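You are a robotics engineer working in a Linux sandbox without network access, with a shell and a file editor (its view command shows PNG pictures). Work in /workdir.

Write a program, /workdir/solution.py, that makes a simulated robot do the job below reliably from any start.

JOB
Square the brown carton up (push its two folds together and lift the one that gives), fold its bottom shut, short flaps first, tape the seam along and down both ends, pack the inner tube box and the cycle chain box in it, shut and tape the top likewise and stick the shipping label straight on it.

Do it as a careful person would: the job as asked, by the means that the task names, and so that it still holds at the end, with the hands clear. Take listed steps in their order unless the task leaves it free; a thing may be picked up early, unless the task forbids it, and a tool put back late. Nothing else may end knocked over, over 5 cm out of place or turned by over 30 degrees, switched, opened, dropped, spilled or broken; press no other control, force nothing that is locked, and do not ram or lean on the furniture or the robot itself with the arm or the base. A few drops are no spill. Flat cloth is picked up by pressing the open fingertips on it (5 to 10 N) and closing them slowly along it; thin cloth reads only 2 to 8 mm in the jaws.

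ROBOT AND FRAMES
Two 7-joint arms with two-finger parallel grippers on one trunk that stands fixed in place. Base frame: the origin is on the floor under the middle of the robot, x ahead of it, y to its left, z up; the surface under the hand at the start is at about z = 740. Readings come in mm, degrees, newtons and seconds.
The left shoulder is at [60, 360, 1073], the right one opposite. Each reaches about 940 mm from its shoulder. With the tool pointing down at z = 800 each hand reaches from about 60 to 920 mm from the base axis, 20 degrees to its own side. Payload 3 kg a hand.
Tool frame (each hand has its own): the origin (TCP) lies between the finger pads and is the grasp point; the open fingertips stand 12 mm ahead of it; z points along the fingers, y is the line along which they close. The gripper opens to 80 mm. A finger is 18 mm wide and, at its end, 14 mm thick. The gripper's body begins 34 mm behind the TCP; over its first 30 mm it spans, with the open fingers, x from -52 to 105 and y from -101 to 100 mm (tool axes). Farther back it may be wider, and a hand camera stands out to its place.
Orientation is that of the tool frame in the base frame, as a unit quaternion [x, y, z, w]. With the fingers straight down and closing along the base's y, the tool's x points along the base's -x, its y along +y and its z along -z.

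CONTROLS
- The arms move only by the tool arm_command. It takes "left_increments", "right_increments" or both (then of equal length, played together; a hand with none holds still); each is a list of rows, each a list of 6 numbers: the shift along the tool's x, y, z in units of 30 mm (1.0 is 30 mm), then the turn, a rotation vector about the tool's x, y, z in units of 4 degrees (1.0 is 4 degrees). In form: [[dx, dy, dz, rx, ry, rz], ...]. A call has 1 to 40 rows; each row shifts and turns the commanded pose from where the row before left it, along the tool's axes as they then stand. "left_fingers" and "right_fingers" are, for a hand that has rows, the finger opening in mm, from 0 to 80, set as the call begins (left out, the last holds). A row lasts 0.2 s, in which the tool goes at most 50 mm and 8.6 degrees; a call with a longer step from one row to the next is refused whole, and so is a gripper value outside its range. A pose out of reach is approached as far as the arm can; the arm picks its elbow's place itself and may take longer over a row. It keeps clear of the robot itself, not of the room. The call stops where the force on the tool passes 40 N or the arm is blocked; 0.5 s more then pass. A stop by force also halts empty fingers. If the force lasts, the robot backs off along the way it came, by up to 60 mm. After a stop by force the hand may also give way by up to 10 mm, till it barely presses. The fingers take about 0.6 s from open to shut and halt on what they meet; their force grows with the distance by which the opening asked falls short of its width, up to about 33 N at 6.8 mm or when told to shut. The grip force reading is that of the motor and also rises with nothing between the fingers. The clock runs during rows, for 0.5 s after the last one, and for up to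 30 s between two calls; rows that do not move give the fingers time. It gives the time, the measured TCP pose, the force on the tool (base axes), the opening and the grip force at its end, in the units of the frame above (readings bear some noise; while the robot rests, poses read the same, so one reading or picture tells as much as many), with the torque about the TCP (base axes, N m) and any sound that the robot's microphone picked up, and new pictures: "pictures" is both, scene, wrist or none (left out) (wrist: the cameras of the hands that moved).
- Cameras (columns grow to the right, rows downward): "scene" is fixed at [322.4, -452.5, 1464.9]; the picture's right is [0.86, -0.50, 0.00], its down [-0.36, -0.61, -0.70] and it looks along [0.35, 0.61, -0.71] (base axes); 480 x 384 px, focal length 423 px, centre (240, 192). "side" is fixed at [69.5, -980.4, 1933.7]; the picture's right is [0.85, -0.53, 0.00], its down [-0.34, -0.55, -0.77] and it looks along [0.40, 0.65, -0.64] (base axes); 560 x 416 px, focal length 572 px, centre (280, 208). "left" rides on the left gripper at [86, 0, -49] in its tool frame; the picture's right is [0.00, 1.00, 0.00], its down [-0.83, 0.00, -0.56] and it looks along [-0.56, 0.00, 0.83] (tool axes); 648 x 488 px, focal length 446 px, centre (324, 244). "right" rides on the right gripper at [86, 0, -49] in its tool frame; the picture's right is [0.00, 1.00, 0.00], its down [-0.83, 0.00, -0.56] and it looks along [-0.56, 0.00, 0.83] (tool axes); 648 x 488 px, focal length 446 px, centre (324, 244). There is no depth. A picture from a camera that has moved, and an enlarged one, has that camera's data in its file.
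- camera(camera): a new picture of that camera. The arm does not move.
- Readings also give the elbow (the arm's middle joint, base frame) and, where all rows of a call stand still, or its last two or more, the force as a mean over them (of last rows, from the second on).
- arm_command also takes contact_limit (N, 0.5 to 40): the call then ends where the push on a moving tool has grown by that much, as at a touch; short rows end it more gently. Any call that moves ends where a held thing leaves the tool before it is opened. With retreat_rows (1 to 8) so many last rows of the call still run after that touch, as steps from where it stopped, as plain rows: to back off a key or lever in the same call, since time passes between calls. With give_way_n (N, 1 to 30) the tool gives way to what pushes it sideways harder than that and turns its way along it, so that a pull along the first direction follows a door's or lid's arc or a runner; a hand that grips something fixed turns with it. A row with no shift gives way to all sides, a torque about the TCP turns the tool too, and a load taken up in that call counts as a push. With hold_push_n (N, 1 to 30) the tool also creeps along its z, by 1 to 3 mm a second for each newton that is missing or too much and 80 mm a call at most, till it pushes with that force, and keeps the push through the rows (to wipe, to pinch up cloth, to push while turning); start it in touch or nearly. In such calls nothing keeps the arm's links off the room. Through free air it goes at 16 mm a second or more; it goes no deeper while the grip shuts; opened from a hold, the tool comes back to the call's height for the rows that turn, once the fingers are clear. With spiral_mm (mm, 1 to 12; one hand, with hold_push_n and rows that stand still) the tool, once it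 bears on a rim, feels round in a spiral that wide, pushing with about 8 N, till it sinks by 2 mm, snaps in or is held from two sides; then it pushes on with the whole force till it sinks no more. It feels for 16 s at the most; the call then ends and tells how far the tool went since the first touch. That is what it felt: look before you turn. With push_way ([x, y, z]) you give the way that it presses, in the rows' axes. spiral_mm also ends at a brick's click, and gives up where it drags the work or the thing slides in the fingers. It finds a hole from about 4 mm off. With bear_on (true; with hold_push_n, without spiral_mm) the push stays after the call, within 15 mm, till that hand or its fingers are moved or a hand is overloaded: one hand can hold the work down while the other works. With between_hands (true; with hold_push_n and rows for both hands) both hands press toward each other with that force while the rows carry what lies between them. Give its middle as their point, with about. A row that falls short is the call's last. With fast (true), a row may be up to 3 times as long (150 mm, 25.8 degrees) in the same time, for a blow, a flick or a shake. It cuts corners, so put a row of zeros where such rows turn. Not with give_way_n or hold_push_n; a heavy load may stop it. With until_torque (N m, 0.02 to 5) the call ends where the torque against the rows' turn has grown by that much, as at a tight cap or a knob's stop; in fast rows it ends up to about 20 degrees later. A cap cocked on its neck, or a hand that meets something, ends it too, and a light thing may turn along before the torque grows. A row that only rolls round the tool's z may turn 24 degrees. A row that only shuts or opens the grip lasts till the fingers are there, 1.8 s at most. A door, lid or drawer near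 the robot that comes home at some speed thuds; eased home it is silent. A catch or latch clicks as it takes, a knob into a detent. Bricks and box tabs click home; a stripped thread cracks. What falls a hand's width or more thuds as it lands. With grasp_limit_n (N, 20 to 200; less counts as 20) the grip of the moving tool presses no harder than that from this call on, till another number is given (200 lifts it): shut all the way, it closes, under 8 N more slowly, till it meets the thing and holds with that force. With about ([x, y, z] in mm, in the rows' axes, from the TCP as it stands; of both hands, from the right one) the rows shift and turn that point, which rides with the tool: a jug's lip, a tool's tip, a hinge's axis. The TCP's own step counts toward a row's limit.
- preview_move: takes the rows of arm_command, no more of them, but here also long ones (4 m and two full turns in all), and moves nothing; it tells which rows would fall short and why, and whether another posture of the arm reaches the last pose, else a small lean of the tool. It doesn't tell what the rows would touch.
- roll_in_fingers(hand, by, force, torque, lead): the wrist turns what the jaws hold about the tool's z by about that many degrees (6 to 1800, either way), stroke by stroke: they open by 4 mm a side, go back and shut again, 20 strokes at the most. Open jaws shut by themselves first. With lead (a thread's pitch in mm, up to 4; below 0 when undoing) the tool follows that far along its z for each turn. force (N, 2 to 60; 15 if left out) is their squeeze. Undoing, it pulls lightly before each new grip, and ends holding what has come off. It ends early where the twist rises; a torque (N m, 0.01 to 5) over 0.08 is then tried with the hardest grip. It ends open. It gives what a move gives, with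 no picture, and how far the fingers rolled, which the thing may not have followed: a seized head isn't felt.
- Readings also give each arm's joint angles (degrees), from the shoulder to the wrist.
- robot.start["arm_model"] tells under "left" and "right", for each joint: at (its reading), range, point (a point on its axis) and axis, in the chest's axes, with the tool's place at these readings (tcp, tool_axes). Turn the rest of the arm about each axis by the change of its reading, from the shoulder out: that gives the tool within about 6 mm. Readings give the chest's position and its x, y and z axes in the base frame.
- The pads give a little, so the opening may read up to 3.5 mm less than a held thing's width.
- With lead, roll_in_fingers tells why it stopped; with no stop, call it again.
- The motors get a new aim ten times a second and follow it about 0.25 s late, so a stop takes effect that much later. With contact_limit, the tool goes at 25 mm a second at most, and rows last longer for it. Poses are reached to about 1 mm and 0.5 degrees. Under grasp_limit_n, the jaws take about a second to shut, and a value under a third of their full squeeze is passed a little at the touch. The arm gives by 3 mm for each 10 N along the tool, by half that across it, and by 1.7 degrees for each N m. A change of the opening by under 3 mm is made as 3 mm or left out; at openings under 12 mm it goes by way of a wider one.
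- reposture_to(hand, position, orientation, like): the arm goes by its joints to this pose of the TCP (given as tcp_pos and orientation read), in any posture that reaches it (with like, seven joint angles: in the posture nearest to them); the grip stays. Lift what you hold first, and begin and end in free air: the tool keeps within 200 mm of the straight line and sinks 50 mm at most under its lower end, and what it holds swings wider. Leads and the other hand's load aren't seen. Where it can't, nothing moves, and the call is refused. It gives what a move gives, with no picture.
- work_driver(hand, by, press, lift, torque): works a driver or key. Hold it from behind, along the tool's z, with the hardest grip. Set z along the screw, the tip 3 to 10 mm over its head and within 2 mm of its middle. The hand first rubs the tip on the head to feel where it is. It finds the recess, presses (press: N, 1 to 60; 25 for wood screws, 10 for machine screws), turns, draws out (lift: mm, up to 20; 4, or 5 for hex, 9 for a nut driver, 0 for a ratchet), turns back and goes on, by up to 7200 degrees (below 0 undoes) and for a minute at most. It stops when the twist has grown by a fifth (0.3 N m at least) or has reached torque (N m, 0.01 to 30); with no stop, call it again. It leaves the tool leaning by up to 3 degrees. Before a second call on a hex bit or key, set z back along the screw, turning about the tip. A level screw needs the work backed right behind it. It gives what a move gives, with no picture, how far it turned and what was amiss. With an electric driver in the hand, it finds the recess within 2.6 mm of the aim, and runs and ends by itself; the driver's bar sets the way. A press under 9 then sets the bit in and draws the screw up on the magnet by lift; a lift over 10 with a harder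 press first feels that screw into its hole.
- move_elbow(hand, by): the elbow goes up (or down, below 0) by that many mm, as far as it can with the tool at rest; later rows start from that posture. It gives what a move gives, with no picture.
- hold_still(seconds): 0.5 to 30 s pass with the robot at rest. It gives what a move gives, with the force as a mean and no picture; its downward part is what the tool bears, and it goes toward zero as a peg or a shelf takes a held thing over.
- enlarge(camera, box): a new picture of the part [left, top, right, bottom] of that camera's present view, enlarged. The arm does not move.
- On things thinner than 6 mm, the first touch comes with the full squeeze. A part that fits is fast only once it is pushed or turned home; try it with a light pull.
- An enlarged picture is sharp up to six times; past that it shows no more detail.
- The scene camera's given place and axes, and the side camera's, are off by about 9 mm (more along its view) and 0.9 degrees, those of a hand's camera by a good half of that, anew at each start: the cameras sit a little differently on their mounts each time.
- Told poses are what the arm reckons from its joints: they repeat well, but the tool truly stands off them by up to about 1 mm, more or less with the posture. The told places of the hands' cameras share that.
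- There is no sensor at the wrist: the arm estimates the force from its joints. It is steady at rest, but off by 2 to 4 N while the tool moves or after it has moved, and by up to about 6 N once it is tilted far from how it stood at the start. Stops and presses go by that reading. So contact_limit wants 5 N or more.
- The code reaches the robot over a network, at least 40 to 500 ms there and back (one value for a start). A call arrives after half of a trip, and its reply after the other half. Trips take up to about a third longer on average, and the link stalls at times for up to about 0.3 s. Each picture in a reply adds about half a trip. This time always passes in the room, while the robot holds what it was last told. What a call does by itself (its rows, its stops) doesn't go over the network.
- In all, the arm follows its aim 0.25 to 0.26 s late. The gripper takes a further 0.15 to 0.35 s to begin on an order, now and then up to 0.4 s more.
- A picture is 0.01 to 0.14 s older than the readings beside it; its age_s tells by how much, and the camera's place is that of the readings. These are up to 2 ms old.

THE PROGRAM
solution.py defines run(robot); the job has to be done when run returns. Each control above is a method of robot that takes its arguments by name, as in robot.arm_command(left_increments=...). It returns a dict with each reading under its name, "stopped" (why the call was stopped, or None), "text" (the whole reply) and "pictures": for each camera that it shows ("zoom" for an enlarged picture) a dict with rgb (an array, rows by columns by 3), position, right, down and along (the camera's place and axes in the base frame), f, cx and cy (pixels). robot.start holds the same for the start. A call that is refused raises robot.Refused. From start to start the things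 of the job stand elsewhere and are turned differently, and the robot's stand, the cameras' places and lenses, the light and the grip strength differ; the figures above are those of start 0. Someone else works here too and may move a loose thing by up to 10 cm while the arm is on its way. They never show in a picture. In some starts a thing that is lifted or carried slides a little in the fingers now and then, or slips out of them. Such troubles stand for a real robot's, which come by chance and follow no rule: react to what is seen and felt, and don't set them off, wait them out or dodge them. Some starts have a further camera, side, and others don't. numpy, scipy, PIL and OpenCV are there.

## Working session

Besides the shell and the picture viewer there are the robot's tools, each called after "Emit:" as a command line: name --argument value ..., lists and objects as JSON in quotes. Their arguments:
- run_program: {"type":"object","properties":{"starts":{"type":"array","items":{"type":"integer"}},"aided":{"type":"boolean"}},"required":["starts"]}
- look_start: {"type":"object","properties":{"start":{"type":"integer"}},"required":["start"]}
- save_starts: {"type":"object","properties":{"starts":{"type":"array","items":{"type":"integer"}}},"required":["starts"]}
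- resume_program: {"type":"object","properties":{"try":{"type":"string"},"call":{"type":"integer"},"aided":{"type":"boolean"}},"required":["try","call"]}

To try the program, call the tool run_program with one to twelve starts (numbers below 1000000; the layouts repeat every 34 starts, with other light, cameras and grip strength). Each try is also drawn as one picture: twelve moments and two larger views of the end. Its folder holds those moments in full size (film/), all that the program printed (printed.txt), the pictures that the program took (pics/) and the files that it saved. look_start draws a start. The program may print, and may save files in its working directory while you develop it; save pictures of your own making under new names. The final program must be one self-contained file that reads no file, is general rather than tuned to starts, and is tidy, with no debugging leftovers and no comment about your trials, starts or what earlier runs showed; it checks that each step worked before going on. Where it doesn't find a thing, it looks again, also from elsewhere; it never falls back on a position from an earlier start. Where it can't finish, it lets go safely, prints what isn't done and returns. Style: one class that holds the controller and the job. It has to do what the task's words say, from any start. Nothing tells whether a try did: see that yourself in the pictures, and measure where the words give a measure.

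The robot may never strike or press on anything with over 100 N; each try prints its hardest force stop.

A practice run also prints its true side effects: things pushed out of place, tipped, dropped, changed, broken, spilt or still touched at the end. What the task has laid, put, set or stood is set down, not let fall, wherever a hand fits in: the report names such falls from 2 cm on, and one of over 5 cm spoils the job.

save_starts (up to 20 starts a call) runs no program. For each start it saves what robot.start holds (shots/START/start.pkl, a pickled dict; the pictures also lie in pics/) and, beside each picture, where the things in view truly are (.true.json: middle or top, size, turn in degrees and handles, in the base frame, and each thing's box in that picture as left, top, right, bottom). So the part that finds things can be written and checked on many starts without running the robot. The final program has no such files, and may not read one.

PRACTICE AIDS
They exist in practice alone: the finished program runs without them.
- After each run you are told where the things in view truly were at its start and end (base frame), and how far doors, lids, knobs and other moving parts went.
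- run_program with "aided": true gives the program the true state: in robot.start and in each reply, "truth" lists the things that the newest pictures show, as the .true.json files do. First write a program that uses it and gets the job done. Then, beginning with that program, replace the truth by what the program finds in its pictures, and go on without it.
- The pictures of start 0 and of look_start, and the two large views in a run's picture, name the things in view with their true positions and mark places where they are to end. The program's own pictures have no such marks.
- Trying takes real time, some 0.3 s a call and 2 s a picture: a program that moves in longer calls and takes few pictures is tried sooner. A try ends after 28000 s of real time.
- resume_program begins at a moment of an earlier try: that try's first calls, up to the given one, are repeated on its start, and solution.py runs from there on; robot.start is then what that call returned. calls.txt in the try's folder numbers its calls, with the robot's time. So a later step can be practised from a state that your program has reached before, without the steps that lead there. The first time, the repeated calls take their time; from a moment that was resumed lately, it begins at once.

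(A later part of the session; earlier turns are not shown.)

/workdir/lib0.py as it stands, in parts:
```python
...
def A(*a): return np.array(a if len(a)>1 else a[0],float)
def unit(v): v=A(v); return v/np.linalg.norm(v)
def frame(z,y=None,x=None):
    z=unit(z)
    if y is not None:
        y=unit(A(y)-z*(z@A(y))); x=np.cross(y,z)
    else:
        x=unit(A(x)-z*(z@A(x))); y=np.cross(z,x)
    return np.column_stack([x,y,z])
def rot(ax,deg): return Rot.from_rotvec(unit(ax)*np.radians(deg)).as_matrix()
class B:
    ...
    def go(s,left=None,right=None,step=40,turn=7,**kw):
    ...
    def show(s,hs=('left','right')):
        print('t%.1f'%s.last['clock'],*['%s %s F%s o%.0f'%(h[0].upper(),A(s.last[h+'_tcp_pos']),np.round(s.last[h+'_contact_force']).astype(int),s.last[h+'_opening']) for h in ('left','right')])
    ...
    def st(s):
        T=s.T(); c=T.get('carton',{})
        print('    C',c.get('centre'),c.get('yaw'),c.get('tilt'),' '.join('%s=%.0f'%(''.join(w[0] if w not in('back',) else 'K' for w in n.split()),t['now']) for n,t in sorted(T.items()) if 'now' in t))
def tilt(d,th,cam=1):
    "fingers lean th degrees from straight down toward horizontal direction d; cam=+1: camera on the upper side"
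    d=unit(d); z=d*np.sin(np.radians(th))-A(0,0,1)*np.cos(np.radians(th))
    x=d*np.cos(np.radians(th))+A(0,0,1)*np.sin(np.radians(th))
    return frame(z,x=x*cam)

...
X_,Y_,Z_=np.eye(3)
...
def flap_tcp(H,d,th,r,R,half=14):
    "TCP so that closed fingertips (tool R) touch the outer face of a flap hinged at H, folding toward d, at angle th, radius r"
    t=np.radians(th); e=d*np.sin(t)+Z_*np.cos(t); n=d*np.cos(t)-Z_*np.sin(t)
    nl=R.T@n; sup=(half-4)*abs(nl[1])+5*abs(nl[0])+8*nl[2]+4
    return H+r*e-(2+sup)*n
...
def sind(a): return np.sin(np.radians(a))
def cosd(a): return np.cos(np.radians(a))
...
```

```bash
cd /workdir; ls runs/026_start9 runs/026_start9/pics runs/026_start9/film; cat runs/026_start9/calls.txt | tail -50; tail -40 runs/026_start9/printed.txt; cat tools/last.sh; cat tools/m.py
```

```text
runs/026_start9:
calls.txt
film
film.png
pics
printed.txt
solution.py

runs/026_start9/film:
00_0s.png
01_7s.png
02_13s.png
03_21s.png
04_29s.png
05_37s.png
06_37s.png
07_45s.png
08_55s.png
09_64s.png
10_71s.png
11_75s.png

runs/026_start9/pics:
000_left.json
000_left.png
000_right.json
000_right.png
000_scene.json
000_scene.png
000_side.json
000_side.png
001_side.json
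001_side.png
015_side.json
015_side.png
020_side.json
020_side.png
027_side.json
027_side.png
037_side.json
037_side.png
1 0.2 s camera
2 4.5 s arm_command
3 7.1 s arm_command
4 9.5 s arm_command
5 12.7 s arm_command
6 14.9 s arm_command
7 17.6 s arm_command
8 20.8 s arm_command
9 23.4 s arm_command
10 29.2 s hold_still
11 29.5 s camera
12 33.4 s arm_command
13 36.6 s arm_command
14 40.6 s arm_command
15 40.9 s camera
16 44.9 s arm_command
17 46.7 s arm_command
18 49.5 s arm_command
19 55.3 s arm_command
20 55.5 s camera
21 58.1 s arm_command
22 64.5 s arm_command
23 67.3 s arm_command
24 69.1 s arm_command
25 71.0 s arm_command
26 72.8 s arm_command
27 74.4 s arm_command
28 74.7 s camera
t7.1 L [578.2 312.3 755.5] F[ 1 22  4] o40 R [579.5 -74.4 754.8] F[  0 -22   1] o40
t9.5 L [578.  304.  754.8] F[ 2 12  2] o40 R [578.8 -74.4 804.4] F[  0 -13  -1] o40
    C [578.0, 185.0, 742.0] -90.0 0 Kbf=0 Ktf=0 Kw=159 fbf=0 ftf=0 lbf=0 ltf=0 lw=21
t12.7 L [577.2 260.1 754.1] F[ 2  5 -1] o40 R [578.5 -76.9 867.1] F[ 0 -6 -2] o40
    C [578.0, 139.0, 742.0] -90.0 0 Kbf=0 Ktf=0 Kw=129 fbf=0 ftf=0 lbf=0 ltf=0 lw=51
t14.9 L [577.9 225.5 771. ] F[2 5 1] o40 R [578.4 -76.1 898.9] F[ 2 -5 -2] o40
    C [578.0, 76.0, 742.0] -90.0 0 Kbf=0 Ktf=0 Kw=102 fbf=0 ftf=0 lbf=0 ltf=0 lw=78
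t17.6 L [578.  177.1 765.5] F[ 0  5 -1] o40 R [579.  -77.1 902.9] F[ 1 -4  0] o40
    C [578.0, 14.0, 747.0] -90.0 2 Kbf=0 Ktf=0 Kw=76 fbf=-0 ftf=0 lbf=0 ltf=0 lw=104
t20.8 L [577.8 160.  841.1] F[0 0 0] o40 R [578.1 -75.  902.4] F[ 1 -4 -1] o40
    C [577.0, 3.0, 783.0] -90.0 22 Kbf=0 Ktf=0 Kw=54 fbf=-0 ftf=0 lbf=0 ltf=0 lw=126
t23.4 L [578.2 134.2 892.2] F[1 9 1] o40 R [579.1 -78.6 904. ] F[ -2 -12   2] o40
    C [578.0, 0.0, 807.0] -90.0 37 Kbf=0 Ktf=0 Kw=45 fbf=-0 ftf=0 lbf=0 ltf=0 lw=135
t33.4 L [577.9 170.  804.4] F[1 0 2] o40 R [578.3 -74.6 902.5] F[ 0 -2 -2] o40
    C [577.0, 8.0, 766.0] -90.0 13 Kbf=0 Ktf=0 Kw=64 ftf=0 lbf=0 ltf=0 lw=116 rbf=0 rtf=0 rw=116
t36.6 L [578.1 205.8 769.1] F[ 0 -1  0] o40 R [578.2 -74.6 903.4] F[ 0 -1 -3] o40
    C [577.0, 7.0, 742.0] -90.0 0 Kbf=0 Ktf=0 Kw=76 ftf=0 lbf=0 ltf=0 lw=104 rbf=0 rtf=0 rw=104
    C [577.0, 7.0, 742.0] -90.0 0 Kbf=0 Ktf=0 Kw=98 lbf=0 ltf=0 lw=82 rbf=0 rtf=0 rw=82
[34.8, 24.8, 28.9, 146.0, -120.6, 94.3, 73.9]
    C [576.0, 7.0, 742.0] -90.0 0 Kbf=0 Ktf=0 Kw=98 fbf=0 ftf=0 lbf=0 ltf=0 lw=82 rbf=0 rtf=0 rw=82
    C [447.0, 100.0, 932.0] -90.0 87 Kbf=-2 Ktf=0 Kw=98 fbf=0 ftf=0 lbf=0 ltf=0 lw=82 rbf=0 rtf=0 rw=82
t58.1 L [ 400.   398.3 1119.3] F[ 0 -1  2] o40 R [597.2  79.1 968.7] F[ 2  0 -2] o3
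    C [445.0, 100.0, 861.0] -90.0 90 Kbf=-0 Ktf=0 Kw=98 fbf=0 ftf=0 lbf=0 ltf=0 lw=82 rbf=0 rtf=0 rw=82
t64.5 L [530.7 304.8 946.9] F[-2  1  4] o80 R [597.2  79.  969.3] F[ 0 -2 -2] o3
[11.7, 11.4, -25.1, 133.5, 66.4, 78.5, 34.7]
t67.3 L [530.8 205.5 948. ] F[0 2 4] o80 R [597.2  78.9 968.8] F[ 0 -2 -2] o3
    C [443.0, 79.0, 861.0] -90.0 90 Kbf=-0 Ktf=0 Kw=90 fbf=0 ftf=0 lbf=3 ltf=0 lw=90 rbf=0 rtf=0 rw=90
t69.1 L [531.2 194.7 950.3] F[-1  6  4] o80 R [597.3  77.6 968.4] F[ 0 -5 -3] o3
    C [444.0, 69.0, 862.0] -90.0 90 Kbf=-0 Ktf=0 Kw=86 fbf=0 ftf=0 lbf=12 ltf=0 lw=94 rbf=0 rtf=0 rw=94
t71.0 L [531.4 182.5 950.3] F[-1  6  5] o80 R [597.9  76.7 968.4] F[ 0 -7 -2] o3
    C [445.0, 60.0, 861.0] -90.0 90 Kbf=-0 Ktf=0 Kw=83 fbf=0 ftf=0 lbf=22 ltf=0 lw=97 rbf=0 rtf=0 rw=97
t72.8 L [533.1 172.4 943.8] F[-7 15 25] o80 R [599.8  74.5 968.5] F[ 5 -9 -3] o3
    C [445.0, 59.0, 861.0] -90.0 90 Kbf=-2 Ktf=0 Kw=84 fbf=0 ftf=0 lbf=34 ltf=0 lw=96 rbf=0 rtf=0 rw=96
STOP stopped in row 4 (left hand): the force on the tool passed its limit at 44 N (the readings
t74.4 L [535.  172.7 944.5] F[-3  2  9] o80 R [601.7  72.1 968.4] F[ 4 -4 -3] o3
    C [448.0, 58.0, 862.0] -91.0 90 Kbf=-1 Ktf=1 Kw=84 fbf=0 ftf=0 lbf=29 ltf=0 lw=96 rbf=0 rtf=0 rw=96
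aborted
#!/bin/bash
# last.sh n cols width [glob]
d=$(ls -d runs/* | tail -1); python3 tools/m.py v/b.png $2 $3 $(ls $d/pics/*${4:-}.png | tail -$1); echo $d
import sys
from PIL import Image,ImageDraw
# m.py out cols width files...
out,n,w=sys.argv[1],int(sys.argv[2]),int(sys.argv[3]); fs=sys.argv[4:]
ims=[]
for f in fs:
    im=Image.open(f).convert('RGB'); im=im.resize((w,int(im.height*w/im.width)),Image.LANCZOS); ImageDraw.Draw(im).text((4,4),'/'.join(f.split('/')[-3::2])[:-4],fill=(255,255,0)); ims.append(im)
h=max(i.height for i in ims)
M=Image.new('RGB',(w*min(n,len(ims)),h*((len(ims)+n-1)//n)))
for i,im in enumerate(ims): M.paste(im,(w*(i%n),h*(i//n)))
M.save(out)
```

```bash
cd /workdir; python3 tools/m.py v/b.png 2 760 runs/026_start9/pics/027_side.png runs/026_start9/pics/037_side.png runs/026_start9/film/10_71s.png runs/026_start9/film/11_75s.png
```

```text
(no output)
```

View /workdir/v/b.png

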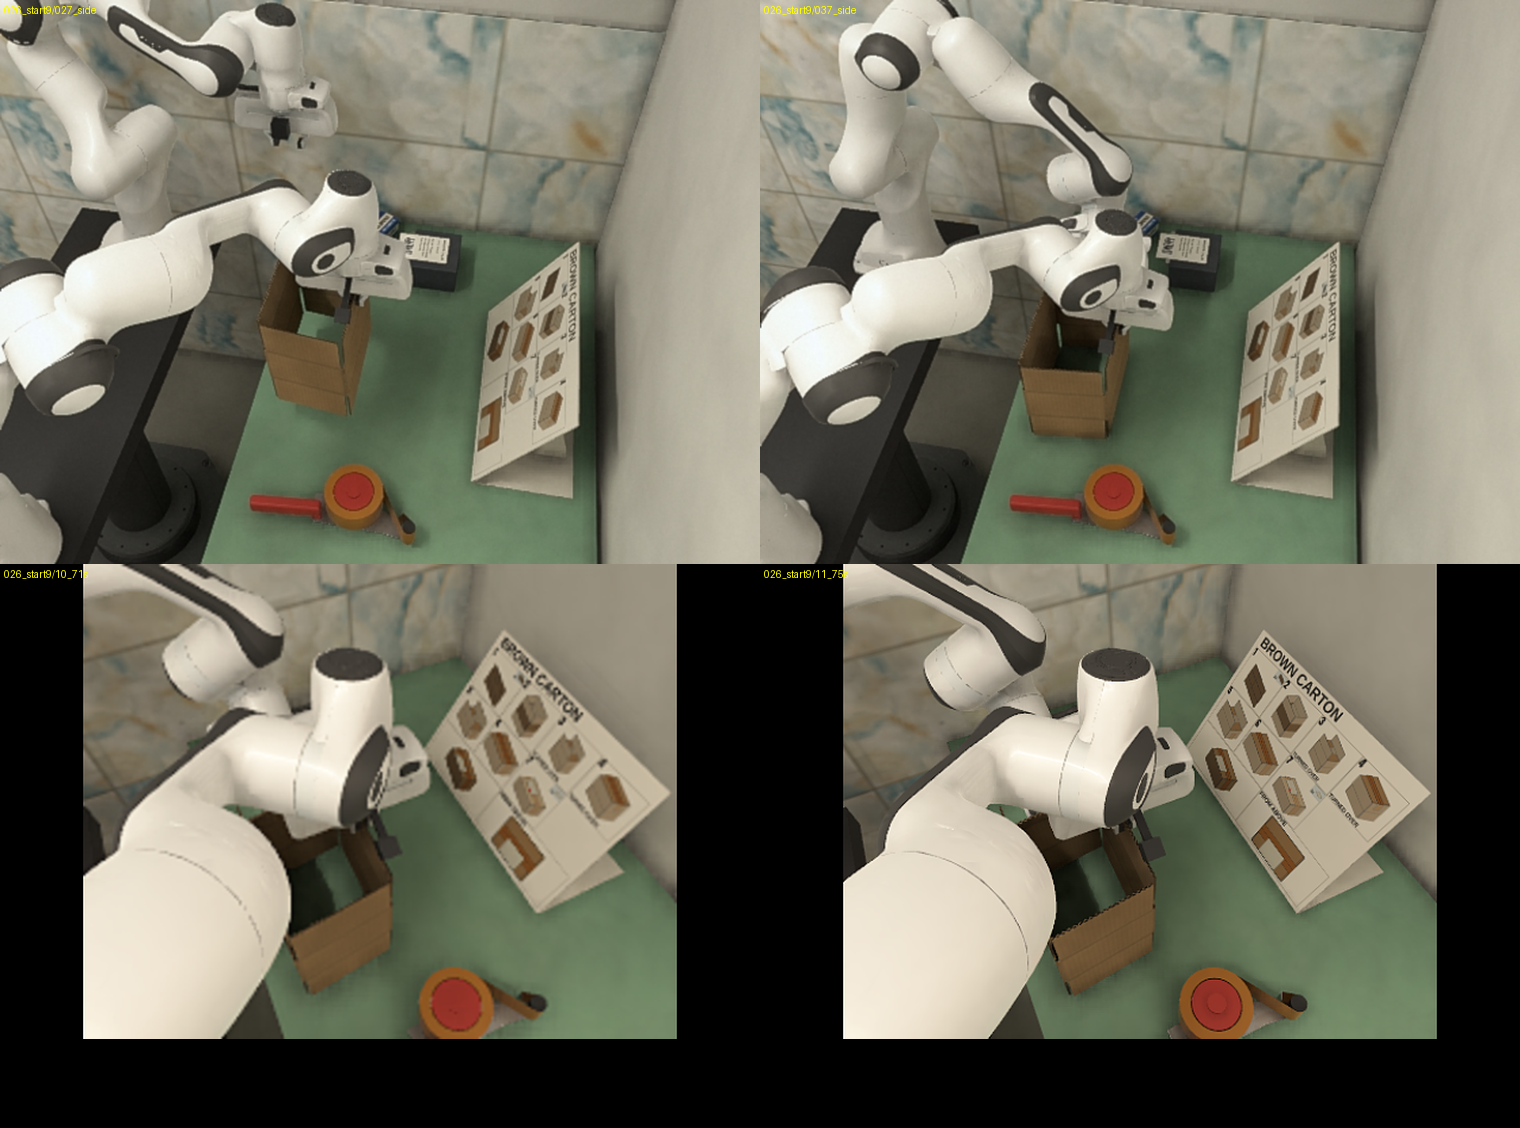

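```bash
cd /workdir; cat > exp.py <<'E'
def box(b):
    T=b.T(); P={n:A(T[n+' bottom flap']['pivot']) for n in ('front','back','left','right') if n+' bottom flap' in T}
    return P
def main(robot):
    b=B(robot); b.quiet=True
    p,R=b.cmd['right']; b.grip('right',40); b.go(right=[(p+Z_*60,R),(A(560,-200,1100),R)],left=[(A(520,340,1100),None)])
    b.pic('side'); T=b.T()
    for n in ('carton','front bottom flap','left bottom flap','left wall'): print(T.get(n))
    P=box(b); print(P); b.st()
    c=(P['left']+P['right'])/2; e=unit((P['left']-P['right'])*A(1,1,0)); c[2]=903
    def hand(sg,d,h):
        R=tilt(-sg*e,62,1)
        tip=c+sg*e*(111.5-d)+Z_*h
        return (tip-R@A(-7,0,11),R)
    both=lambda L,**k:b.go(left=[hand(1,*x) for x in L],right=[hand(-1,*x) for x in L],**k)
    both([(-60,110),(-35,50)],left_fingers=60,right_fingers=60); b.show()
    for L in ([(-8,50)],[(4,50)],[(16,48)],[(25,40)],[(25,25)],[(25,12)],[(25,0)],[(24,-12)]):
        both(L,step=6); b.show(); b.st()
    b.pic('side'); b.last=robot.hold_still(seconds=8)
    both([(24,30),(0,60),(-60,130)],step=15); b.pic('side'); b.st()
E
cat lib0.py exp.py > solution.py
```

```text
(no output)
```

Emit:
resume_program --try "026_start9" --call 21 --aided true

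```text
start 9: the program crashed; ended at 64 s after 3 calls; force stops 0; side effects: none; picture: runs/027_start9/film.png
truly, at the start (base frame, mm): brown carton middle [578.0, 195.0, 742.0], turned -90.0 degrees; inner tube box middle [561.0, 505.0, 764.0], turned -116.0 degrees; brown carton inside top [538.0, 195.0, 818.0], turned -90.0 degrees; cycle chain box middle [463.0, 425.0, 756.0], turned -95.0 degrees; shipping label middle [683.0, 435.0, 815.0], turned -90.0 degrees; brown carton back bottom flap middle [494.0, 45.0, 751.0], turned to 0.0 degrees (shut 90.0, open 0.0); brown carton back wall middle [578.0, 45.0, 751.0], turned to 178.0 degrees (shut 90.0, open 0.0); brown carton front bottom flap middle [494.0, 195.0, 742.0], turned to 0.0 degrees (shut 90.0, open 0.0); brown carton left bottom flap middle [498.0, 230.0, 748.0], turned to 0.0 degrees (shut 90.0, open 0.0); brown carton left wall middle [578.0, 230.0, 748.0], turned to 2.0 degrees (shut 90.0, open 0.0); brown carton back top flap middle [662.0, 45.0, 751.0], turned to 0.0 degrees (shut 90.0, open 0.0); brown carton front top flap middle [662.0, 195.0, 742.0], turned to 0.0 degrees (shut 90.0, open 0.0); red tape gun middle [602.0, -183.0, 769.0], turned 5.0 degrees; brown carton left top flap middle [658.0, 230.0, 748.0], turned to 0.0 degrees (shut 90.0, open 0.0)
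truly, at the end (base frame, mm): brown carton middle [446.0, 100.0, 861.0], turned -90.0 degrees; inner tube box middle [561.0, 505.0, 764.0], turned -116.0 degrees; brown carton inside top [522.0, 100.0, 901.0], turned -90.0 degrees; cycle chain box middle [463.0, 425.0, 756.0], turned -95.0 degrees; shipping label middle [683.0, 435.0, 815.0], turned -90.0 degrees; brown carton left bottom flap middle [523.0, 202.0, 941.0], turned to 0.0 degrees (shut 90.0, open 0.0); brown carton right bottom flap middle [521.0, -22.0, 941.0], turned to 0.0 degrees (shut 90.0, open 0.0); brown carton left wall middle [523.0, 202.0, 861.0], turned to 82.4 degrees (shut 90.0, open 0.0); brown carton front bottom flap middle [446.0, 100.0, 945.0], turned to 0.0 degrees (shut 90.0, open 0.0); brown carton right wall middle [521.0, -22.0, 861.0], turned to 82.4 degrees (shut 90.0, open 0.0); brown carton back bottom flap middle [598.0, 80.0, 945.0], turned to -0.0 degrees (shut 90.0, open 0.0); red tape gun middle [602.0, -183.0, 769.0], turned 5.0 degrees; brown carton left top flap middle [523.0, 202.0, 782.0], turned to 0.0 degrees (shut 90.0, open 0.0); brown carton back wall middle [598.0, 80.0, 861.0], turned to 97.6 degrees (shut 90.0, open 0.0); brown carton right top flap middle [521.0, -22.0, 782.0], turned to 0.0 degrees (shut 90.0, open 0.0); label feeder middle [709.0, 435.0, 777.0], turned -90.0 degrees
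truly, parts that move: brown carton back bottom flap turns from 90 (shut) to 0 (open) degrees: 0 at the start, -2 to 0.3 on the way, -0 at the end; brown carton back wall turns from 90 (shut) to 0 (open) degrees: 178 at the start, 45 to 178 on the way, 97.6 at the end; brown carton front bottom flap turns from 90 (shut) to 0 (open) degrees: 0 at the start, 0 to 0 on the way, 0 at the end; brown carton left bottom flap turns from 90 (shut) to 0 (open) degrees: 0 at the start, 0 to 0 on the way, 0 at the end; brown carton left wall turns from 90 (shut) to 0 (open) degrees: 2 at the start, 2 to 135 on the way, 82.4 at the end; brown carton back top flap turns from 90 (shut) to 0 (open) degrees: 0 at the start, 0 to 0.1 on the way, 0.1 at the end; brown carton front top flap turns from 90 (shut) to 0 (open) degrees: 0 at the start, 0 to 0.4 on the way, 0.4 at the end; brown carton left top flap turns from 90 (shut) to 0 (open) degrees: 0 at the start, 0 to 0 on the way, 0 at the end
{'name': 'brown carton', 'centre': [446.0, 100.0, 861.0], 'size': [220.0, 91.0, 4.0], 'yaw': -90.0, 'tilt': 90, 'foot_top_z': [816.0, 907.0]}
{'name': 'brown carton front bottom flap', 'centre': [446.0, 100.0, 945.0], 'handles': [[446.0, 136.0, 975.0]], 'moves': 'turns', 'axis': [0.01, 1.0, 0.0], 'pivot': [446.0, 100.0, 907.0], 'now': 0.0, 'shut_open': [90.0, 0.0]}
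{'name': 'brown carton left bottom flap', 'centre': [523.0, 202.0, 941.0], 'handles': [[546.0, 199.0, 971.0]], 'moves': 'turns', 'axis': [0.99, -0.14, 0.0], 'pivot': [523.0, 202.0, 903.0], 'now': 0.0, 'shut_open': [90.0, 0.0]}
{'name': 'brown carton left wall', 'centre': [523.0, 202.0, 861.0], 'moves': 'turns', 'axis': [0.0, 0.0, 1.0], 'pivot': [597.0, 190.0, 861.0], 'now': 82.4, 'shut_open': [90.0, 0.0]}
{'front': array([446., 100., 907.]), 'back': array([598.,  80., 907.]), 'left': array([523., 202., 903.])}
    C [446.0, 100.0, 861.0] -90.0 90 Kbf=-0 Ktf=0 Kw=98 fbf=0 ftf=0 lbf=0 ltf=0 lw=82 rtf=0
Traceback (most recent call last):
  File "solution.py", line 112, in run
    try: main(robot)
         ~~~~^^^^^^^
  File "solution.py", line 123, in main
    c=(P['left']+P['right'])/2; e=unit((P['left']-P['right'])*A(1,1,0)); c[2]=903
                 ~^^^^^^^^^
KeyError: 'right'
```

```bash
cd /workdir; cat >> lib0.py <<'E'
def box(b,inv=True):
    "centre, long axis (fold B->A), across, shear of the standing carton, from the truth"
    for cam in (None,'side','scene','left','right'):
        if cam: b.pic(cam)
        T=b.T(); sh=[T[n]['now'] if n!='back wall' else 180-T[n]['now'] for n in ('left wall','right wall','back wall') if n in T]
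        if 'carton' in T and sh: break
    c=T['carton']; u=rot(Z_,c['yaw'])@X_; w=np.cross(Z_,u)*(1 if inv else -1)
    return A(c['centre'])+76.5*(cosd(sh[0])*u+sind(sh[0])*w),u,w,sh[0]
E
cat > exp.py <<'E'
def main(robot):
    b=B(robot); b.quiet=True
    p,R=b.cmd['right']; b.grip('right',40); b.go(right=[(p+Z_*60,R),(A(560,-200,1100),R)],left=[(A(520,340,1100),None)])
    b.pic('side'); c,u,w,sh=box(b); e=-u; c[2]=903; b.st()
    def hand(sg,d,h):
        R=tilt(-sg*e,62,1)
        tip=c+sg*e*(112-d)+Z_*h
        return (tip-R@A(-7,0,11),R)
    both=lambda L,**k:b.go(left=[hand(1,*x) for x in L],right=[hand(-1,*x) for x in L],**k)
    both([(-60,110),(-35,50)],left_fingers=60,right_fingers=60); b.show()
    for L in ([(-8,50)],[(4,50)],[(16,48)],[(25,40)],[(25,25)],[(25,12)],[(25,0)],[(24,-12)]):
        both(L,step=6); b.show(); b.st()
    b.pic('side'); b.last=robot.hold_still(seconds=8)
    both([(24,30),(0,60),(-60,130)],step=15); b.pic('side'); b.st()
E
cat lib0.py exp.py > solution.py
```

```text
(no output)
```

Emit:
resume_program --try "026_start9" --call 21 --aided true

```text
start 9: the program ran to its end; ended at 95 s after 16 calls; force stops 0; side effects: none; picture: runs/028_start9/film.png
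truly, at the start (base frame, mm): brown carton middle [578.0, 195.0, 742.0], turned -90.0 degrees; inner tube box middle [561.0, 505.0, 764.0], turned -116.0 degrees; brown carton inside top [538.0, 195.0, 818.0], turned -90.0 degrees; cycle chain box middle [463.0, 425.0, 756.0], turned -95.0 degrees; shipping label middle [683.0, 435.0, 815.0], turned -90.0 degrees; brown carton back bottom flap middle [494.0, 45.0, 751.0], turned to 0.0 degrees (shut 90.0, open 0.0); brown carton back wall middle [578.0, 45.0, 751.0], turned to 178.0 degrees (shut 90.0, open 0.0); brown carton front bottom flap middle [494.0, 195.0, 742.0], turned to 0.0 degrees (shut 90.0, open 0.0); brown carton left bottom flap middle [498.0, 230.0, 748.0], turned to 0.0 degrees (shut 90.0, open 0.0); brown carton left wall middle [578.0, 230.0, 748.0], turned to 2.0 degrees (shut 90.0, open 0.0); brown carton back top flap middle [662.0, 45.0, 751.0], turned to 0.0 degrees (shut 90.0, open 0.0); brown carton front top flap middle [662.0, 195.0, 742.0], turned to 0.0 degrees (shut 90.0, open 0.0); red tape gun middle [602.0, -183.0, 769.0], turned 5.0 degrees; brown carton left top flap middle [658.0, 230.0, 748.0], turned to 0.0 degrees (shut 90.0, open 0.0)
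truly, at the end (base frame, mm): brown carton middle [446.0, 90.0, 861.0], turned -90.0 degrees; inner tube box middle [561.0, 505.0, 764.0], turned -116.0 degrees; brown carton inside top [523.0, 90.0, 901.0], turned -90.0 degrees; cycle chain box middle [463.0, 425.0, 756.0], turned -95.0 degrees; shipping label middle [683.0, 435.0, 815.0], turned -90.0 degrees; brown carton right bottom flap middle [523.0, 13.0, 917.0], turned to 69.1 degrees (shut 90.0, open 0.0); brown carton left bottom flap middle [523.0, 166.0, 917.0], turned to 69.1 degrees (shut 90.0, open 0.0); brown carton right wall middle [523.0, -22.0, 861.0], turned to 89.8 degrees (shut 90.0, open 0.0); brown carton left wall middle [523.0, 201.0, 861.0], turned to 89.8 degrees (shut 90.0, open 0.0); brown carton front bottom flap middle [446.0, 90.0, 945.0], turned to 0.0 degrees (shut 90.0, open 0.0); brown carton back bottom flap middle [600.0, 90.0, 945.0], turned to -0.0 degrees (shut 90.0, open 0.0); brown carton back wall middle [600.0, 90.0, 861.0], turned to 90.2 degrees (shut 90.0, open 0.0); brown carton right top flap middle [523.0, -22.0, 782.0], turned to 0.0 degrees (shut 90.0, open 0.0); brown carton left top flap middle [523.0, 201.0, 782.0], turned to 0.0 degrees (shut 90.0, open 0.0); red tape gun middle [602.0, -183.0, 769.0], turned 5.0 degrees; brown carton front top flap middle [446.0, 90.0, 778.0], turned to 0.2 degrees (shut 90.0, open 0.0)
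truly, parts that move: brown carton back bottom flap turns from 90 (shut) to 0 (open) degrees: 0 at the start, 0 to 0 on the way, -0 at the end; brown carton back wall turns from 90 (shut) to 0 (open) degrees: 178 at the start, 90.1 to 178 on the way, 90.2 at the end; brown carton front bottom flap turns from 90 (shut) to 0 (open) degrees: 0 at the start, 0 to 0 on the way, 0 at the end; brown carton left bottom flap turns from 90 (shut) to 0 (open) degrees: 0 at the start, 0 to 115.9 on the way, 69.1 at the end; brown carton left wall turns from 90 (shut) to 0 (open) degrees: 2 at the start, 2 to 89.9 on the way, 89.8 at the end; brown carton back top flap turns from 90 (shut) to 0 (open) degrees: 0 at the start, 0 to 0.4 on the way, 0.4 at the end; brown carton front top flap turns from 90 (shut) to 0 (open) degrees: 0 at the start, 0 to 0.5 on the way, 0.2 at the end; brown carton left top flap turns from 90 (shut) to 0 (open) degrees: 0 at the start, 0 to 0 on the way, 0 at the end
    C [446.0, 100.0, 861.0] -90.0 90 Kbf=-0 Kw=98 fbf=0 lbf=0 ltf=0 lw=82 rbf=0 rtf=0 rw=82
t70.1 L [521.4 243.5 964.2] F[-1 -1  2] o60 R [521.1 -64.4 964. ] F[-1  1 -1] o60
t72.0 L [521.3 216.5 963.9] F[-1  2  1] o60 R [520.5 -36.9 964.2] F[-1 -2  0] o60
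    C [445.0, 92.0, 861.0] -91.0 90 Kbf=-0 Ktf=0 Kw=91 fbf=0 ftf=0 lbf=3 ltf=0 lw=89 rbf=3 rtf=0 rw=89
t73.2 L [520.7 205.4 964.1] F[0 3 2] o60 R [521.5 -26.5 965. ] F[-1 -4 -2] o60
    C [446.0, 90.0, 861.0] -90.0 90 Kbf=-0 Ktf=0 Kw=90 fbf=0 ftf=0 lbf=11 ltf=0 lw=90 rbf=11 rtf=0 rw=90
t74.5 L [521.6 194.  962.4] F[-1  2  4] o60 R [521.3 -14.9 962.2] F[ 2 -3  1] o60
    C [446.0, 90.0, 861.0] -90.0 90 Kbf=-0 Ktf=0 Kw=90 fbf=0 ftf=0 lbf=21 ltf=0 lw=90 rbf=22 rtf=0 rw=90
t76.0 L [521.5 184.3 956.9] F[-2  2  9] o60 R [521.9  -5.4 956.9] F[ 2 -2  4] o60
    C [446.0, 90.0, 861.0] -90.0 90 Kbf=-0 Ktf=0 Kw=90 fbf=0 ftf=0 lbf=33 ltf=0 lw=90 rbf=32 rtf=0 rw=90
t77.5 L [521.7 183.  942.3] F[ 0  0 11] o60 R [521.5  -4.5 942.8] F[1 0 7] o60
    C [446.0, 90.0, 861.0] -90.0 90 Kbf=-0 Ktf=0 Kw=90 fbf=0 ftf=0 lbf=47 ltf=0 lw=90 rbf=46 rtf=0 rw=90
t78.9 L [521.2 181.4 930.6] F[ 0 -2 13] o60 R [520.8  -2.9 929.7] F[1 3 7] o60
    C [446.0, 90.0, 861.0] -90.0 90 Kbf=-0 Ktf=0 Kw=90 fbf=0 ftf=0 lbf=66 ltf=0 lw=90 rbf=67 rtf=0 rw=90
t80.1 L [521.3 183.4 917.8] F[ 0 -1 11] o60 R [520.9  -3.9 917.6] F[2 0 6] o60
    C [446.0, 90.0, 861.0] -90.0 90 Kbf=-0 Ktf=0 Kw=90 fbf=0 ftf=0 lbf=91 ltf=0 lw=90 rbf=93 rtf=0 rw=90
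t81.5 L [521.5 183.2 906.4] F[-2 -3 14] o60 R [521.1  -3.1 906.4] F[ 0  4 10] o60
    C [446.0, 90.0, 861.0] -90.0 90 Kbf=-0 Ktf=0 Kw=90 fbf=0 ftf=0 lbf=116 ltf=0 lw=90 rbf=116 rtf=0 rw=90
    C [446.0, 90.0, 861.0] -90.0 90 Kbf=-0 Kw=90 fbf=0 ftf=0 lbf=69 ltf=0 lw=90 rbf=69 rtf=0 rw=90
```

```bash
cd /workdir
cat > exp.py <<'E'
def main(robot):
    b=B(robot); b.quiet=True
    c,u,w,sh=box(b); c[2]=968
    R=frame(-Z_,x=u); g=c+w*77
    b.go(right=[(A(520,-120,1100),None),(g+Z_*70,R)],left=[(A(500,400,1100),None)],right_fingers=50)
    b.go(right=[(g,R)],step=12); b.grip('right',0)
    W=A(560,70,968)
    way=[(c+(W-c)*a/90+rot(Z_,-a)@w*77+Z_*20,rot(Z_,-a)@R) for a in range(0,91,10)]
    b.go(right=way+[(way[-1][0]-Z_*20,None)],step=15); b.grip('right',50)
    p,R=b.cmd['right']; b.go(right=[(p+Z_*70,R),(p+A(0,-100,100),R)])
    b.pic('side'); c,u,w,sh=box(b); c[2]=907; b.st(); e=-w
    def hand(sg,a,r):
        R=tilt(-sg*e,45,1)
        return (flap_tcp(c+sg*e*77,-sg*e,a,r,R),R)
    both=lambda L,**k:b.go(left=[hand(1,*x) for x in L],right=[hand(-1,*x) for x in L],**k)
    both([(-40,90),(-20,50)],left_fingers=70,right_fingers=70); b.show()
    for a0,a1 in ((-20,0),(0,15),(15,30),(30,50),(50,70),(70,80),(80,90)):
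        both([(a,45) for a in np.linspace(a0,a1,4)],step=6); b.show(); b.st()
    b.pic('side'); b.pic('left')
E
cat lib0.py exp.py > solution.py
```

```text
(no output)
```

Emit:
resume_program --try "028_start9" --call 37 --aided true

```text
start 9: the program ran to its end; ended at 97 s after 2 calls; force stops 0; side effects: none; picture: runs/029_start9/film.png
truly, at the start (base frame, mm): brown carton middle [578.0, 195.0, 742.0], turned -90.0 degrees; inner tube box middle [561.0, 505.0, 764.0], turned -116.0 degrees; brown carton inside top [538.0, 195.0, 818.0], turned -90.0 degrees; cycle chain box middle [463.0, 425.0, 756.0], turned -95.0 degrees; shipping label middle [683.0, 435.0, 815.0], turned -90.0 degrees; brown carton back bottom flap middle [494.0, 45.0, 751.0], turned to 0.0 degrees (shut 90.0, open 0.0); brown carton back wall middle [578.0, 45.0, 751.0], turned to 178.0 degrees (shut 90.0, open 0.0); brown carton front bottom flap middle [494.0, 195.0, 742.0], turned to 0.0 degrees (shut 90.0, open 0.0); brown carton left bottom flap middle [498.0, 230.0, 748.0], turned to 0.0 degrees (shut 90.0, open 0.0); brown carton left wall middle [578.0, 230.0, 748.0], turned to 2.0 degrees (shut 90.0, open 0.0); brown carton back top flap middle [662.0, 45.0, 751.0], turned to 0.0 degrees (shut 90.0, open 0.0); brown carton front top flap middle [662.0, 195.0, 742.0], turned to 0.0 degrees (shut 90.0, open 0.0); red tape gun middle [602.0, -183.0, 769.0], turned 5.0 degrees; brown carton left top flap middle [658.0, 230.0, 748.0], turned to 0.0 degrees (shut 90.0, open 0.0)
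truly, at the end (base frame, mm): brown carton middle [446.0, 90.0, 861.0], turned -90.0 degrees; inner tube box middle [561.0, 505.0, 764.0], turned -116.0 degrees; brown carton inside top [523.0, 90.0, 901.0], turned -90.0 degrees; cycle chain box middle [463.0, 425.0, 756.0], turned -95.0 degrees; shipping label middle [683.0, 435.0, 815.0], turned -90.0 degrees; brown carton right bottom flap middle [523.0, 13.0, 917.0], turned to 69.1 degrees (shut 90.0, open 0.0); brown carton left bottom flap middle [523.0, 166.0, 917.0], turned to 69.1 degrees (shut 90.0, open 0.0); brown carton left wall middle [523.0, 201.0, 861.0], turned to 89.8 degrees (shut 90.0, open 0.0); brown carton right wall middle [523.0, -22.0, 861.0], turned to 89.8 degrees (shut 90.0, open 0.0); brown carton front bottom flap middle [446.0, 90.0, 945.0], turned to 0.0 degrees (shut 90.0, open 0.0); brown carton back bottom flap middle [600.0, 90.0, 945.0], turned to -0.0 degrees (shut 90.0, open 0.0); brown carton left top flap middle [523.0, 201.0, 782.0], turned to 0.0 degrees (shut 90.0, open 0.0); brown carton back wall middle [600.0, 90.0, 861.0], turned to 90.2 degrees (shut 90.0, open 0.0); brown carton right top flap middle [523.0, -22.0, 782.0], turned to 0.0 degrees (shut 90.0, open 0.0); red tape gun middle [602.0, -183.0, 769.0], turned 5.0 degrees; label feeder middle [709.0, 435.0, 777.0], turned -90.0 degrees
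truly, parts that move: brown carton back bottom flap turns from 90 (shut) to 0 (open) degrees: 0 at the start, 0 to 0 on the way, -0 at the end; brown carton back wall turns from 90 (shut) to 0 (open) degrees: 178 at the start, 90.1 to 178 on the way, 90.2 at the end; brown carton front bottom flap turns from 90 (shut) to 0 (open) degrees: 0 at the start, 0 to 0 on the way, 0 at the end; brown carton left bottom flap turns from 90 (shut) to 0 (open) degrees: 0 at the start, 0 to 115.9 on the way, 69.1 at the end; brown carton left wall turns from 90 (shut) to 0 (open) degrees: 2 at the start, 2 to 89.9 on the way, 89.8 at the end; brown carton back top flap turns from 90 (shut) to 0 (open) degrees: 0 at the start, 0 to 0.4 on the way, 0.4 at the end; brown carton front top flap turns from 90 (shut) to 0 (open) degrees: 0 at the start, 0 to 0.5 on the way, 0.2 at the end; brown carton left top flap turns from 90 (shut) to 0 (open) degrees: 0 at the start, 0 to 0 on the way, 0 at the end
STOP stopped in row 4 (left hand): the arm was blocked; the commanded pose is now the measured 
t96.2 L [ 510.8  332.1 1072.2] F[-1  0  2] o60 R [ 520.8 -117.8 1097.3] F[ 2 -1 -1] o50
    C [446.0, 90.0, 861.0] -90.0 90 Kbf=-0 Kw=90 fbf=0 lbf=69 ltf=0 lw=90 rbf=69 rtf=0 rw=90
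aborted
```

```bash
cd /workdir
sed -i 's/left=\[(A(500,400,1100),None)\],right_fingers=50/left=[(A(500,340,1100),tilt(-Y_,20,1))],right_fingers=50/' exp.py; cat lib0.py exp.py > solution.py
```

```text
(no output)
```

Emit:
resume_program --try "028_start9" --call 37 --aided true

```text
start 9: the program ran to its end; ended at 125 s after 12 calls; force stops 1, the hardest at 40 N; side effects: spares carton back bottom is still touched; spares carton front bottom is still touched; picture: runs/030_start9/film.png
truly, at the start (base frame, mm): brown carton middle [578.0, 195.0, 742.0], turned -90.0 degrees; inner tube box middle [561.0, 505.0, 764.0], turned -116.0 degrees; brown carton inside top [538.0, 195.0, 818.0], turned -90.0 degrees; cycle chain box middle [463.0, 425.0, 756.0], turned -95.0 degrees; shipping label middle [683.0, 435.0, 815.0], turned -90.0 degrees; brown carton back bottom flap middle [494.0, 45.0, 751.0], turned to 0.0 degrees (shut 90.0, open 0.0); brown carton back wall middle [578.0, 45.0, 751.0], turned to 178.0 degrees (shut 90.0, open 0.0); brown carton front bottom flap middle [494.0, 195.0, 742.0], turned to 0.0 degrees (shut 90.0, open 0.0); brown carton left bottom flap middle [498.0, 230.0, 748.0], turned to 0.0 degrees (shut 90.0, open 0.0); brown carton left wall middle [578.0, 230.0, 748.0], turned to 2.0 degrees (shut 90.0, open 0.0); brown carton back top flap middle [662.0, 45.0, 751.0], turned to 0.0 degrees (shut 90.0, open 0.0); brown carton front top flap middle [662.0, 195.0, 742.0], turned to 0.0 degrees (shut 90.0, open 0.0); red tape gun middle [602.0, -183.0, 769.0], turned 5.0 degrees; brown carton left top flap middle [658.0, 230.0, 748.0], turned to 0.0 degrees (shut 90.0, open 0.0)
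truly, at the end (base frame, mm): brown carton middle [565.0, 148.0, 861.0], turned 180.0 degrees; inner tube box middle [561.0, 505.0, 764.0], turned -116.0 degrees; brown carton inside top [565.0, 71.0, 901.0], turned 180.0 degrees; cycle chain box middle [463.0, 425.0, 756.0], turned -95.0 degrees; shipping label middle [683.0, 435.0, 815.0], turned -90.0 degrees; brown carton back bottom flap middle [565.0, -1.0, 945.0], turned to 7.4 degrees (shut 90.0, open 0.0); brown carton front bottom flap middle [565.0, 143.0, 945.0], turned to 7.4 degrees (shut 90.0, open 0.0); brown carton back wall middle [565.0, -6.0, 861.0], turned to 90.1 degrees (shut 90.0, open 0.0); brown carton left bottom flap middle [641.0, 71.0, 917.0], turned to 69.1 degrees (shut 90.0, open 0.0); brown carton right bottom flap middle [489.0, 71.0, 917.0], turned to 69.1 degrees (shut 90.0, open 0.0); brown carton left wall middle [677.0, 71.0, 861.0], turned to 89.9 degrees (shut 90.0, open 0.0); brown carton right wall middle [453.0, 71.0, 861.0], turned to 89.9 degrees (shut 90.0, open 0.0); brown carton back top flap middle [565.0, -6.0, 778.0], turned to 0.4 degrees (shut 90.0, open 0.0); brown carton front top flap middle [565.0, 147.0, 778.0], turned to 0.7 degrees (shut 90.0, open 0.0); brown carton left top flap middle [677.0, 71.0, 782.0], turned to 0.0 degrees (shut 90.0, open 0.0); brown carton right top flap middle [453.0, 71.0, 782.0], turned to 0.0 degrees (shut 90.0, open 0.0)
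truly, parts that move: brown carton back bottom flap turns from 90 (shut) to 0 (open) degrees: 0 at the start, -0.1 to 7.5 on the way, 7.4 at the end; brown carton back wall turns from 90 (shut) to 0 (open) degrees: 178 at the start, 90.1 to 178 on the way, 90.1 at the end; brown carton front bottom flap turns from 90 (shut) to 0 (open) degrees: 0 at the start, 0 to 7.5 on the way, 7.4 at the end; brown carton left bottom flap turns from 90 (shut) to 0 (open) degrees: 0 at the start, 0 to 69.1 on the way, 69.1 at the end; brown carton left wall turns from 90 (shut) to 0 (open) degrees: 2 at the start, 2 to 89.9 on the way, 89.9 at the end; brown carton back top flap turns from 90 (shut) to 0 (open) degrees: 0 at the start, 0 to 0.4 on the way, 0.4 at the end; brown carton front top flap turns from 90 (shut) to 0 (open) degrees: 0 at the start, 0 to 0.8 on the way, 0.7 at the end; brown carton left top flap turns from 90 (shut) to 0 (open) degrees: 0 at the start, 0 to 0 on the way, 0 at the end
    C [565.0, 147.0, 861.0] -180.0 90 Kbf=0 Ktf=0 Kw=92 fbf=0 lbf=69 ltf=0 lw=88 rbf=69 rtf=0 rw=88
t119.3 L [561.7 178.  948.9] F[0 1 3] o70 R [561.8 -35.4 949. ] F[ 2  0 -1] o70
t120.9 L [561.7 163.1 952.2] F[1 1 2] o70 R [561.7 -21.4 951.8] F[-1 -4 -1] o70
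    C [565.0, 148.0, 861.0] 180.0 90 Kbf=1 Ktf=0 Kw=92 fbf=1 ftf=1 lbf=69 ltf=0 lw=88 rbf=69 rtf=0 rw=88
t122.5 L [563.3 157.9 955.7] F[ 1 14  5] o70 R [564.  -16.1 955.7] F[  1 -16   0] o70
    C [565.0, 148.0, 861.0] 180.0 90 Kbf=8 Ktf=0 Kw=90 fbf=8 ftf=1 lbf=69 ltf=0 lw=90 rbf=69 rtf=0 rw=90
STOP stopped in row 4 (right hand): the force on the tool passed its limit at 40 N (the reading
t124.4 L [566.  157.9 957. ] F[-1  2  2] o70 R [568.2 -16.4 956.3] F[ 0 -4  0] o70
    C [565.0, 148.0, 861.0] 180.0 90 Kbf=7 Ktf=0 Kw=90 fbf=7 ftf=1 lbf=69 ltf=0 lw=90 rbf=69 rtf=0 rw=90
aborted
```

```bash
cd /workdir
tail -14 runs/030_start9/calls.txt
cat > exp.py <<'E'
def main(robot):
    b=B(robot); b.quiet=True
    c,u,w,sh=box(b); c[2]=907; b.st(); e=-w
    def hand(sg,a,r):
        R=tilt(-sg*e,55,1)
        return (flap_tcp(c+sg*e*77,-sg*e,a,r,R),R)
    RH=frame(-Z_,x=-e); g=c-e*43
    b.go(right=[(g+Z_*130,RH),(g+Z_*60,RH)],left=[hand(1,-40,90),hand(1,-20,50)],left_fingers=70,right_fingers=80); b.show()
    for z in (30,15,3,-7):
        b.go(right=[(g+Z_*z,RH)],step=6); b.show(); b.st()
    for a0,a1 in ((-20,0),(0,15),(15,30),(30,50),(50,70),(70,85),(85,94)):
        b.go(left=[hand(1,a,45) for a in np.linspace(a0,a1,4)],step=6); b.show(); b.st()
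    b.pic('side')
    b.go(right=[(g+Z_*120,RH),(g+Z_*130-e*100,tilt(e,30,-1))],step=20); b.show(); b.st()
    def hand(sg,a,r):
        R=tilt(-sg*e,35,-1)
        return (flap_tcp(c+sg*e*77,-sg*e,a,r,R),R)
    b.go(right=[hand(-1,-40,90),hand(-1,-20,55)],right_fingers=70); b.show()
    for a0,a1 in ((-20,15),(15,50),(50,80),(80,94)):
        b.go(right=[hand(-1,a,50) for a in np.linspace(a0,a1,6)],step=6); b.show(); b.st()
    b.last=robot.hold_still(seconds=8); b.pic('side')
    b.go(left=[(b.cmd['left'][0]+Z_*80+e*40,None)],right=[(b.cmd['right'][0]+Z_*80-e*40,None)],step=15); b.pic('side'); b.st()
E
cat lib0.py exp.py > solution.py
```

```text
36 94.3 s arm_command
37 94.6 s camera
38 101.2 s arm_command
39 103.2 s arm_command
40 105.4 s arm_command
41 110.7 s arm_command
42 112.9 s arm_command
43 114.7 s arm_command
44 115.0 s camera
45 119.3 s arm_command
46 120.9 s arm_command
47 122.5 s arm_command
48 124.4 s arm_command
49 124.7 s camera
```

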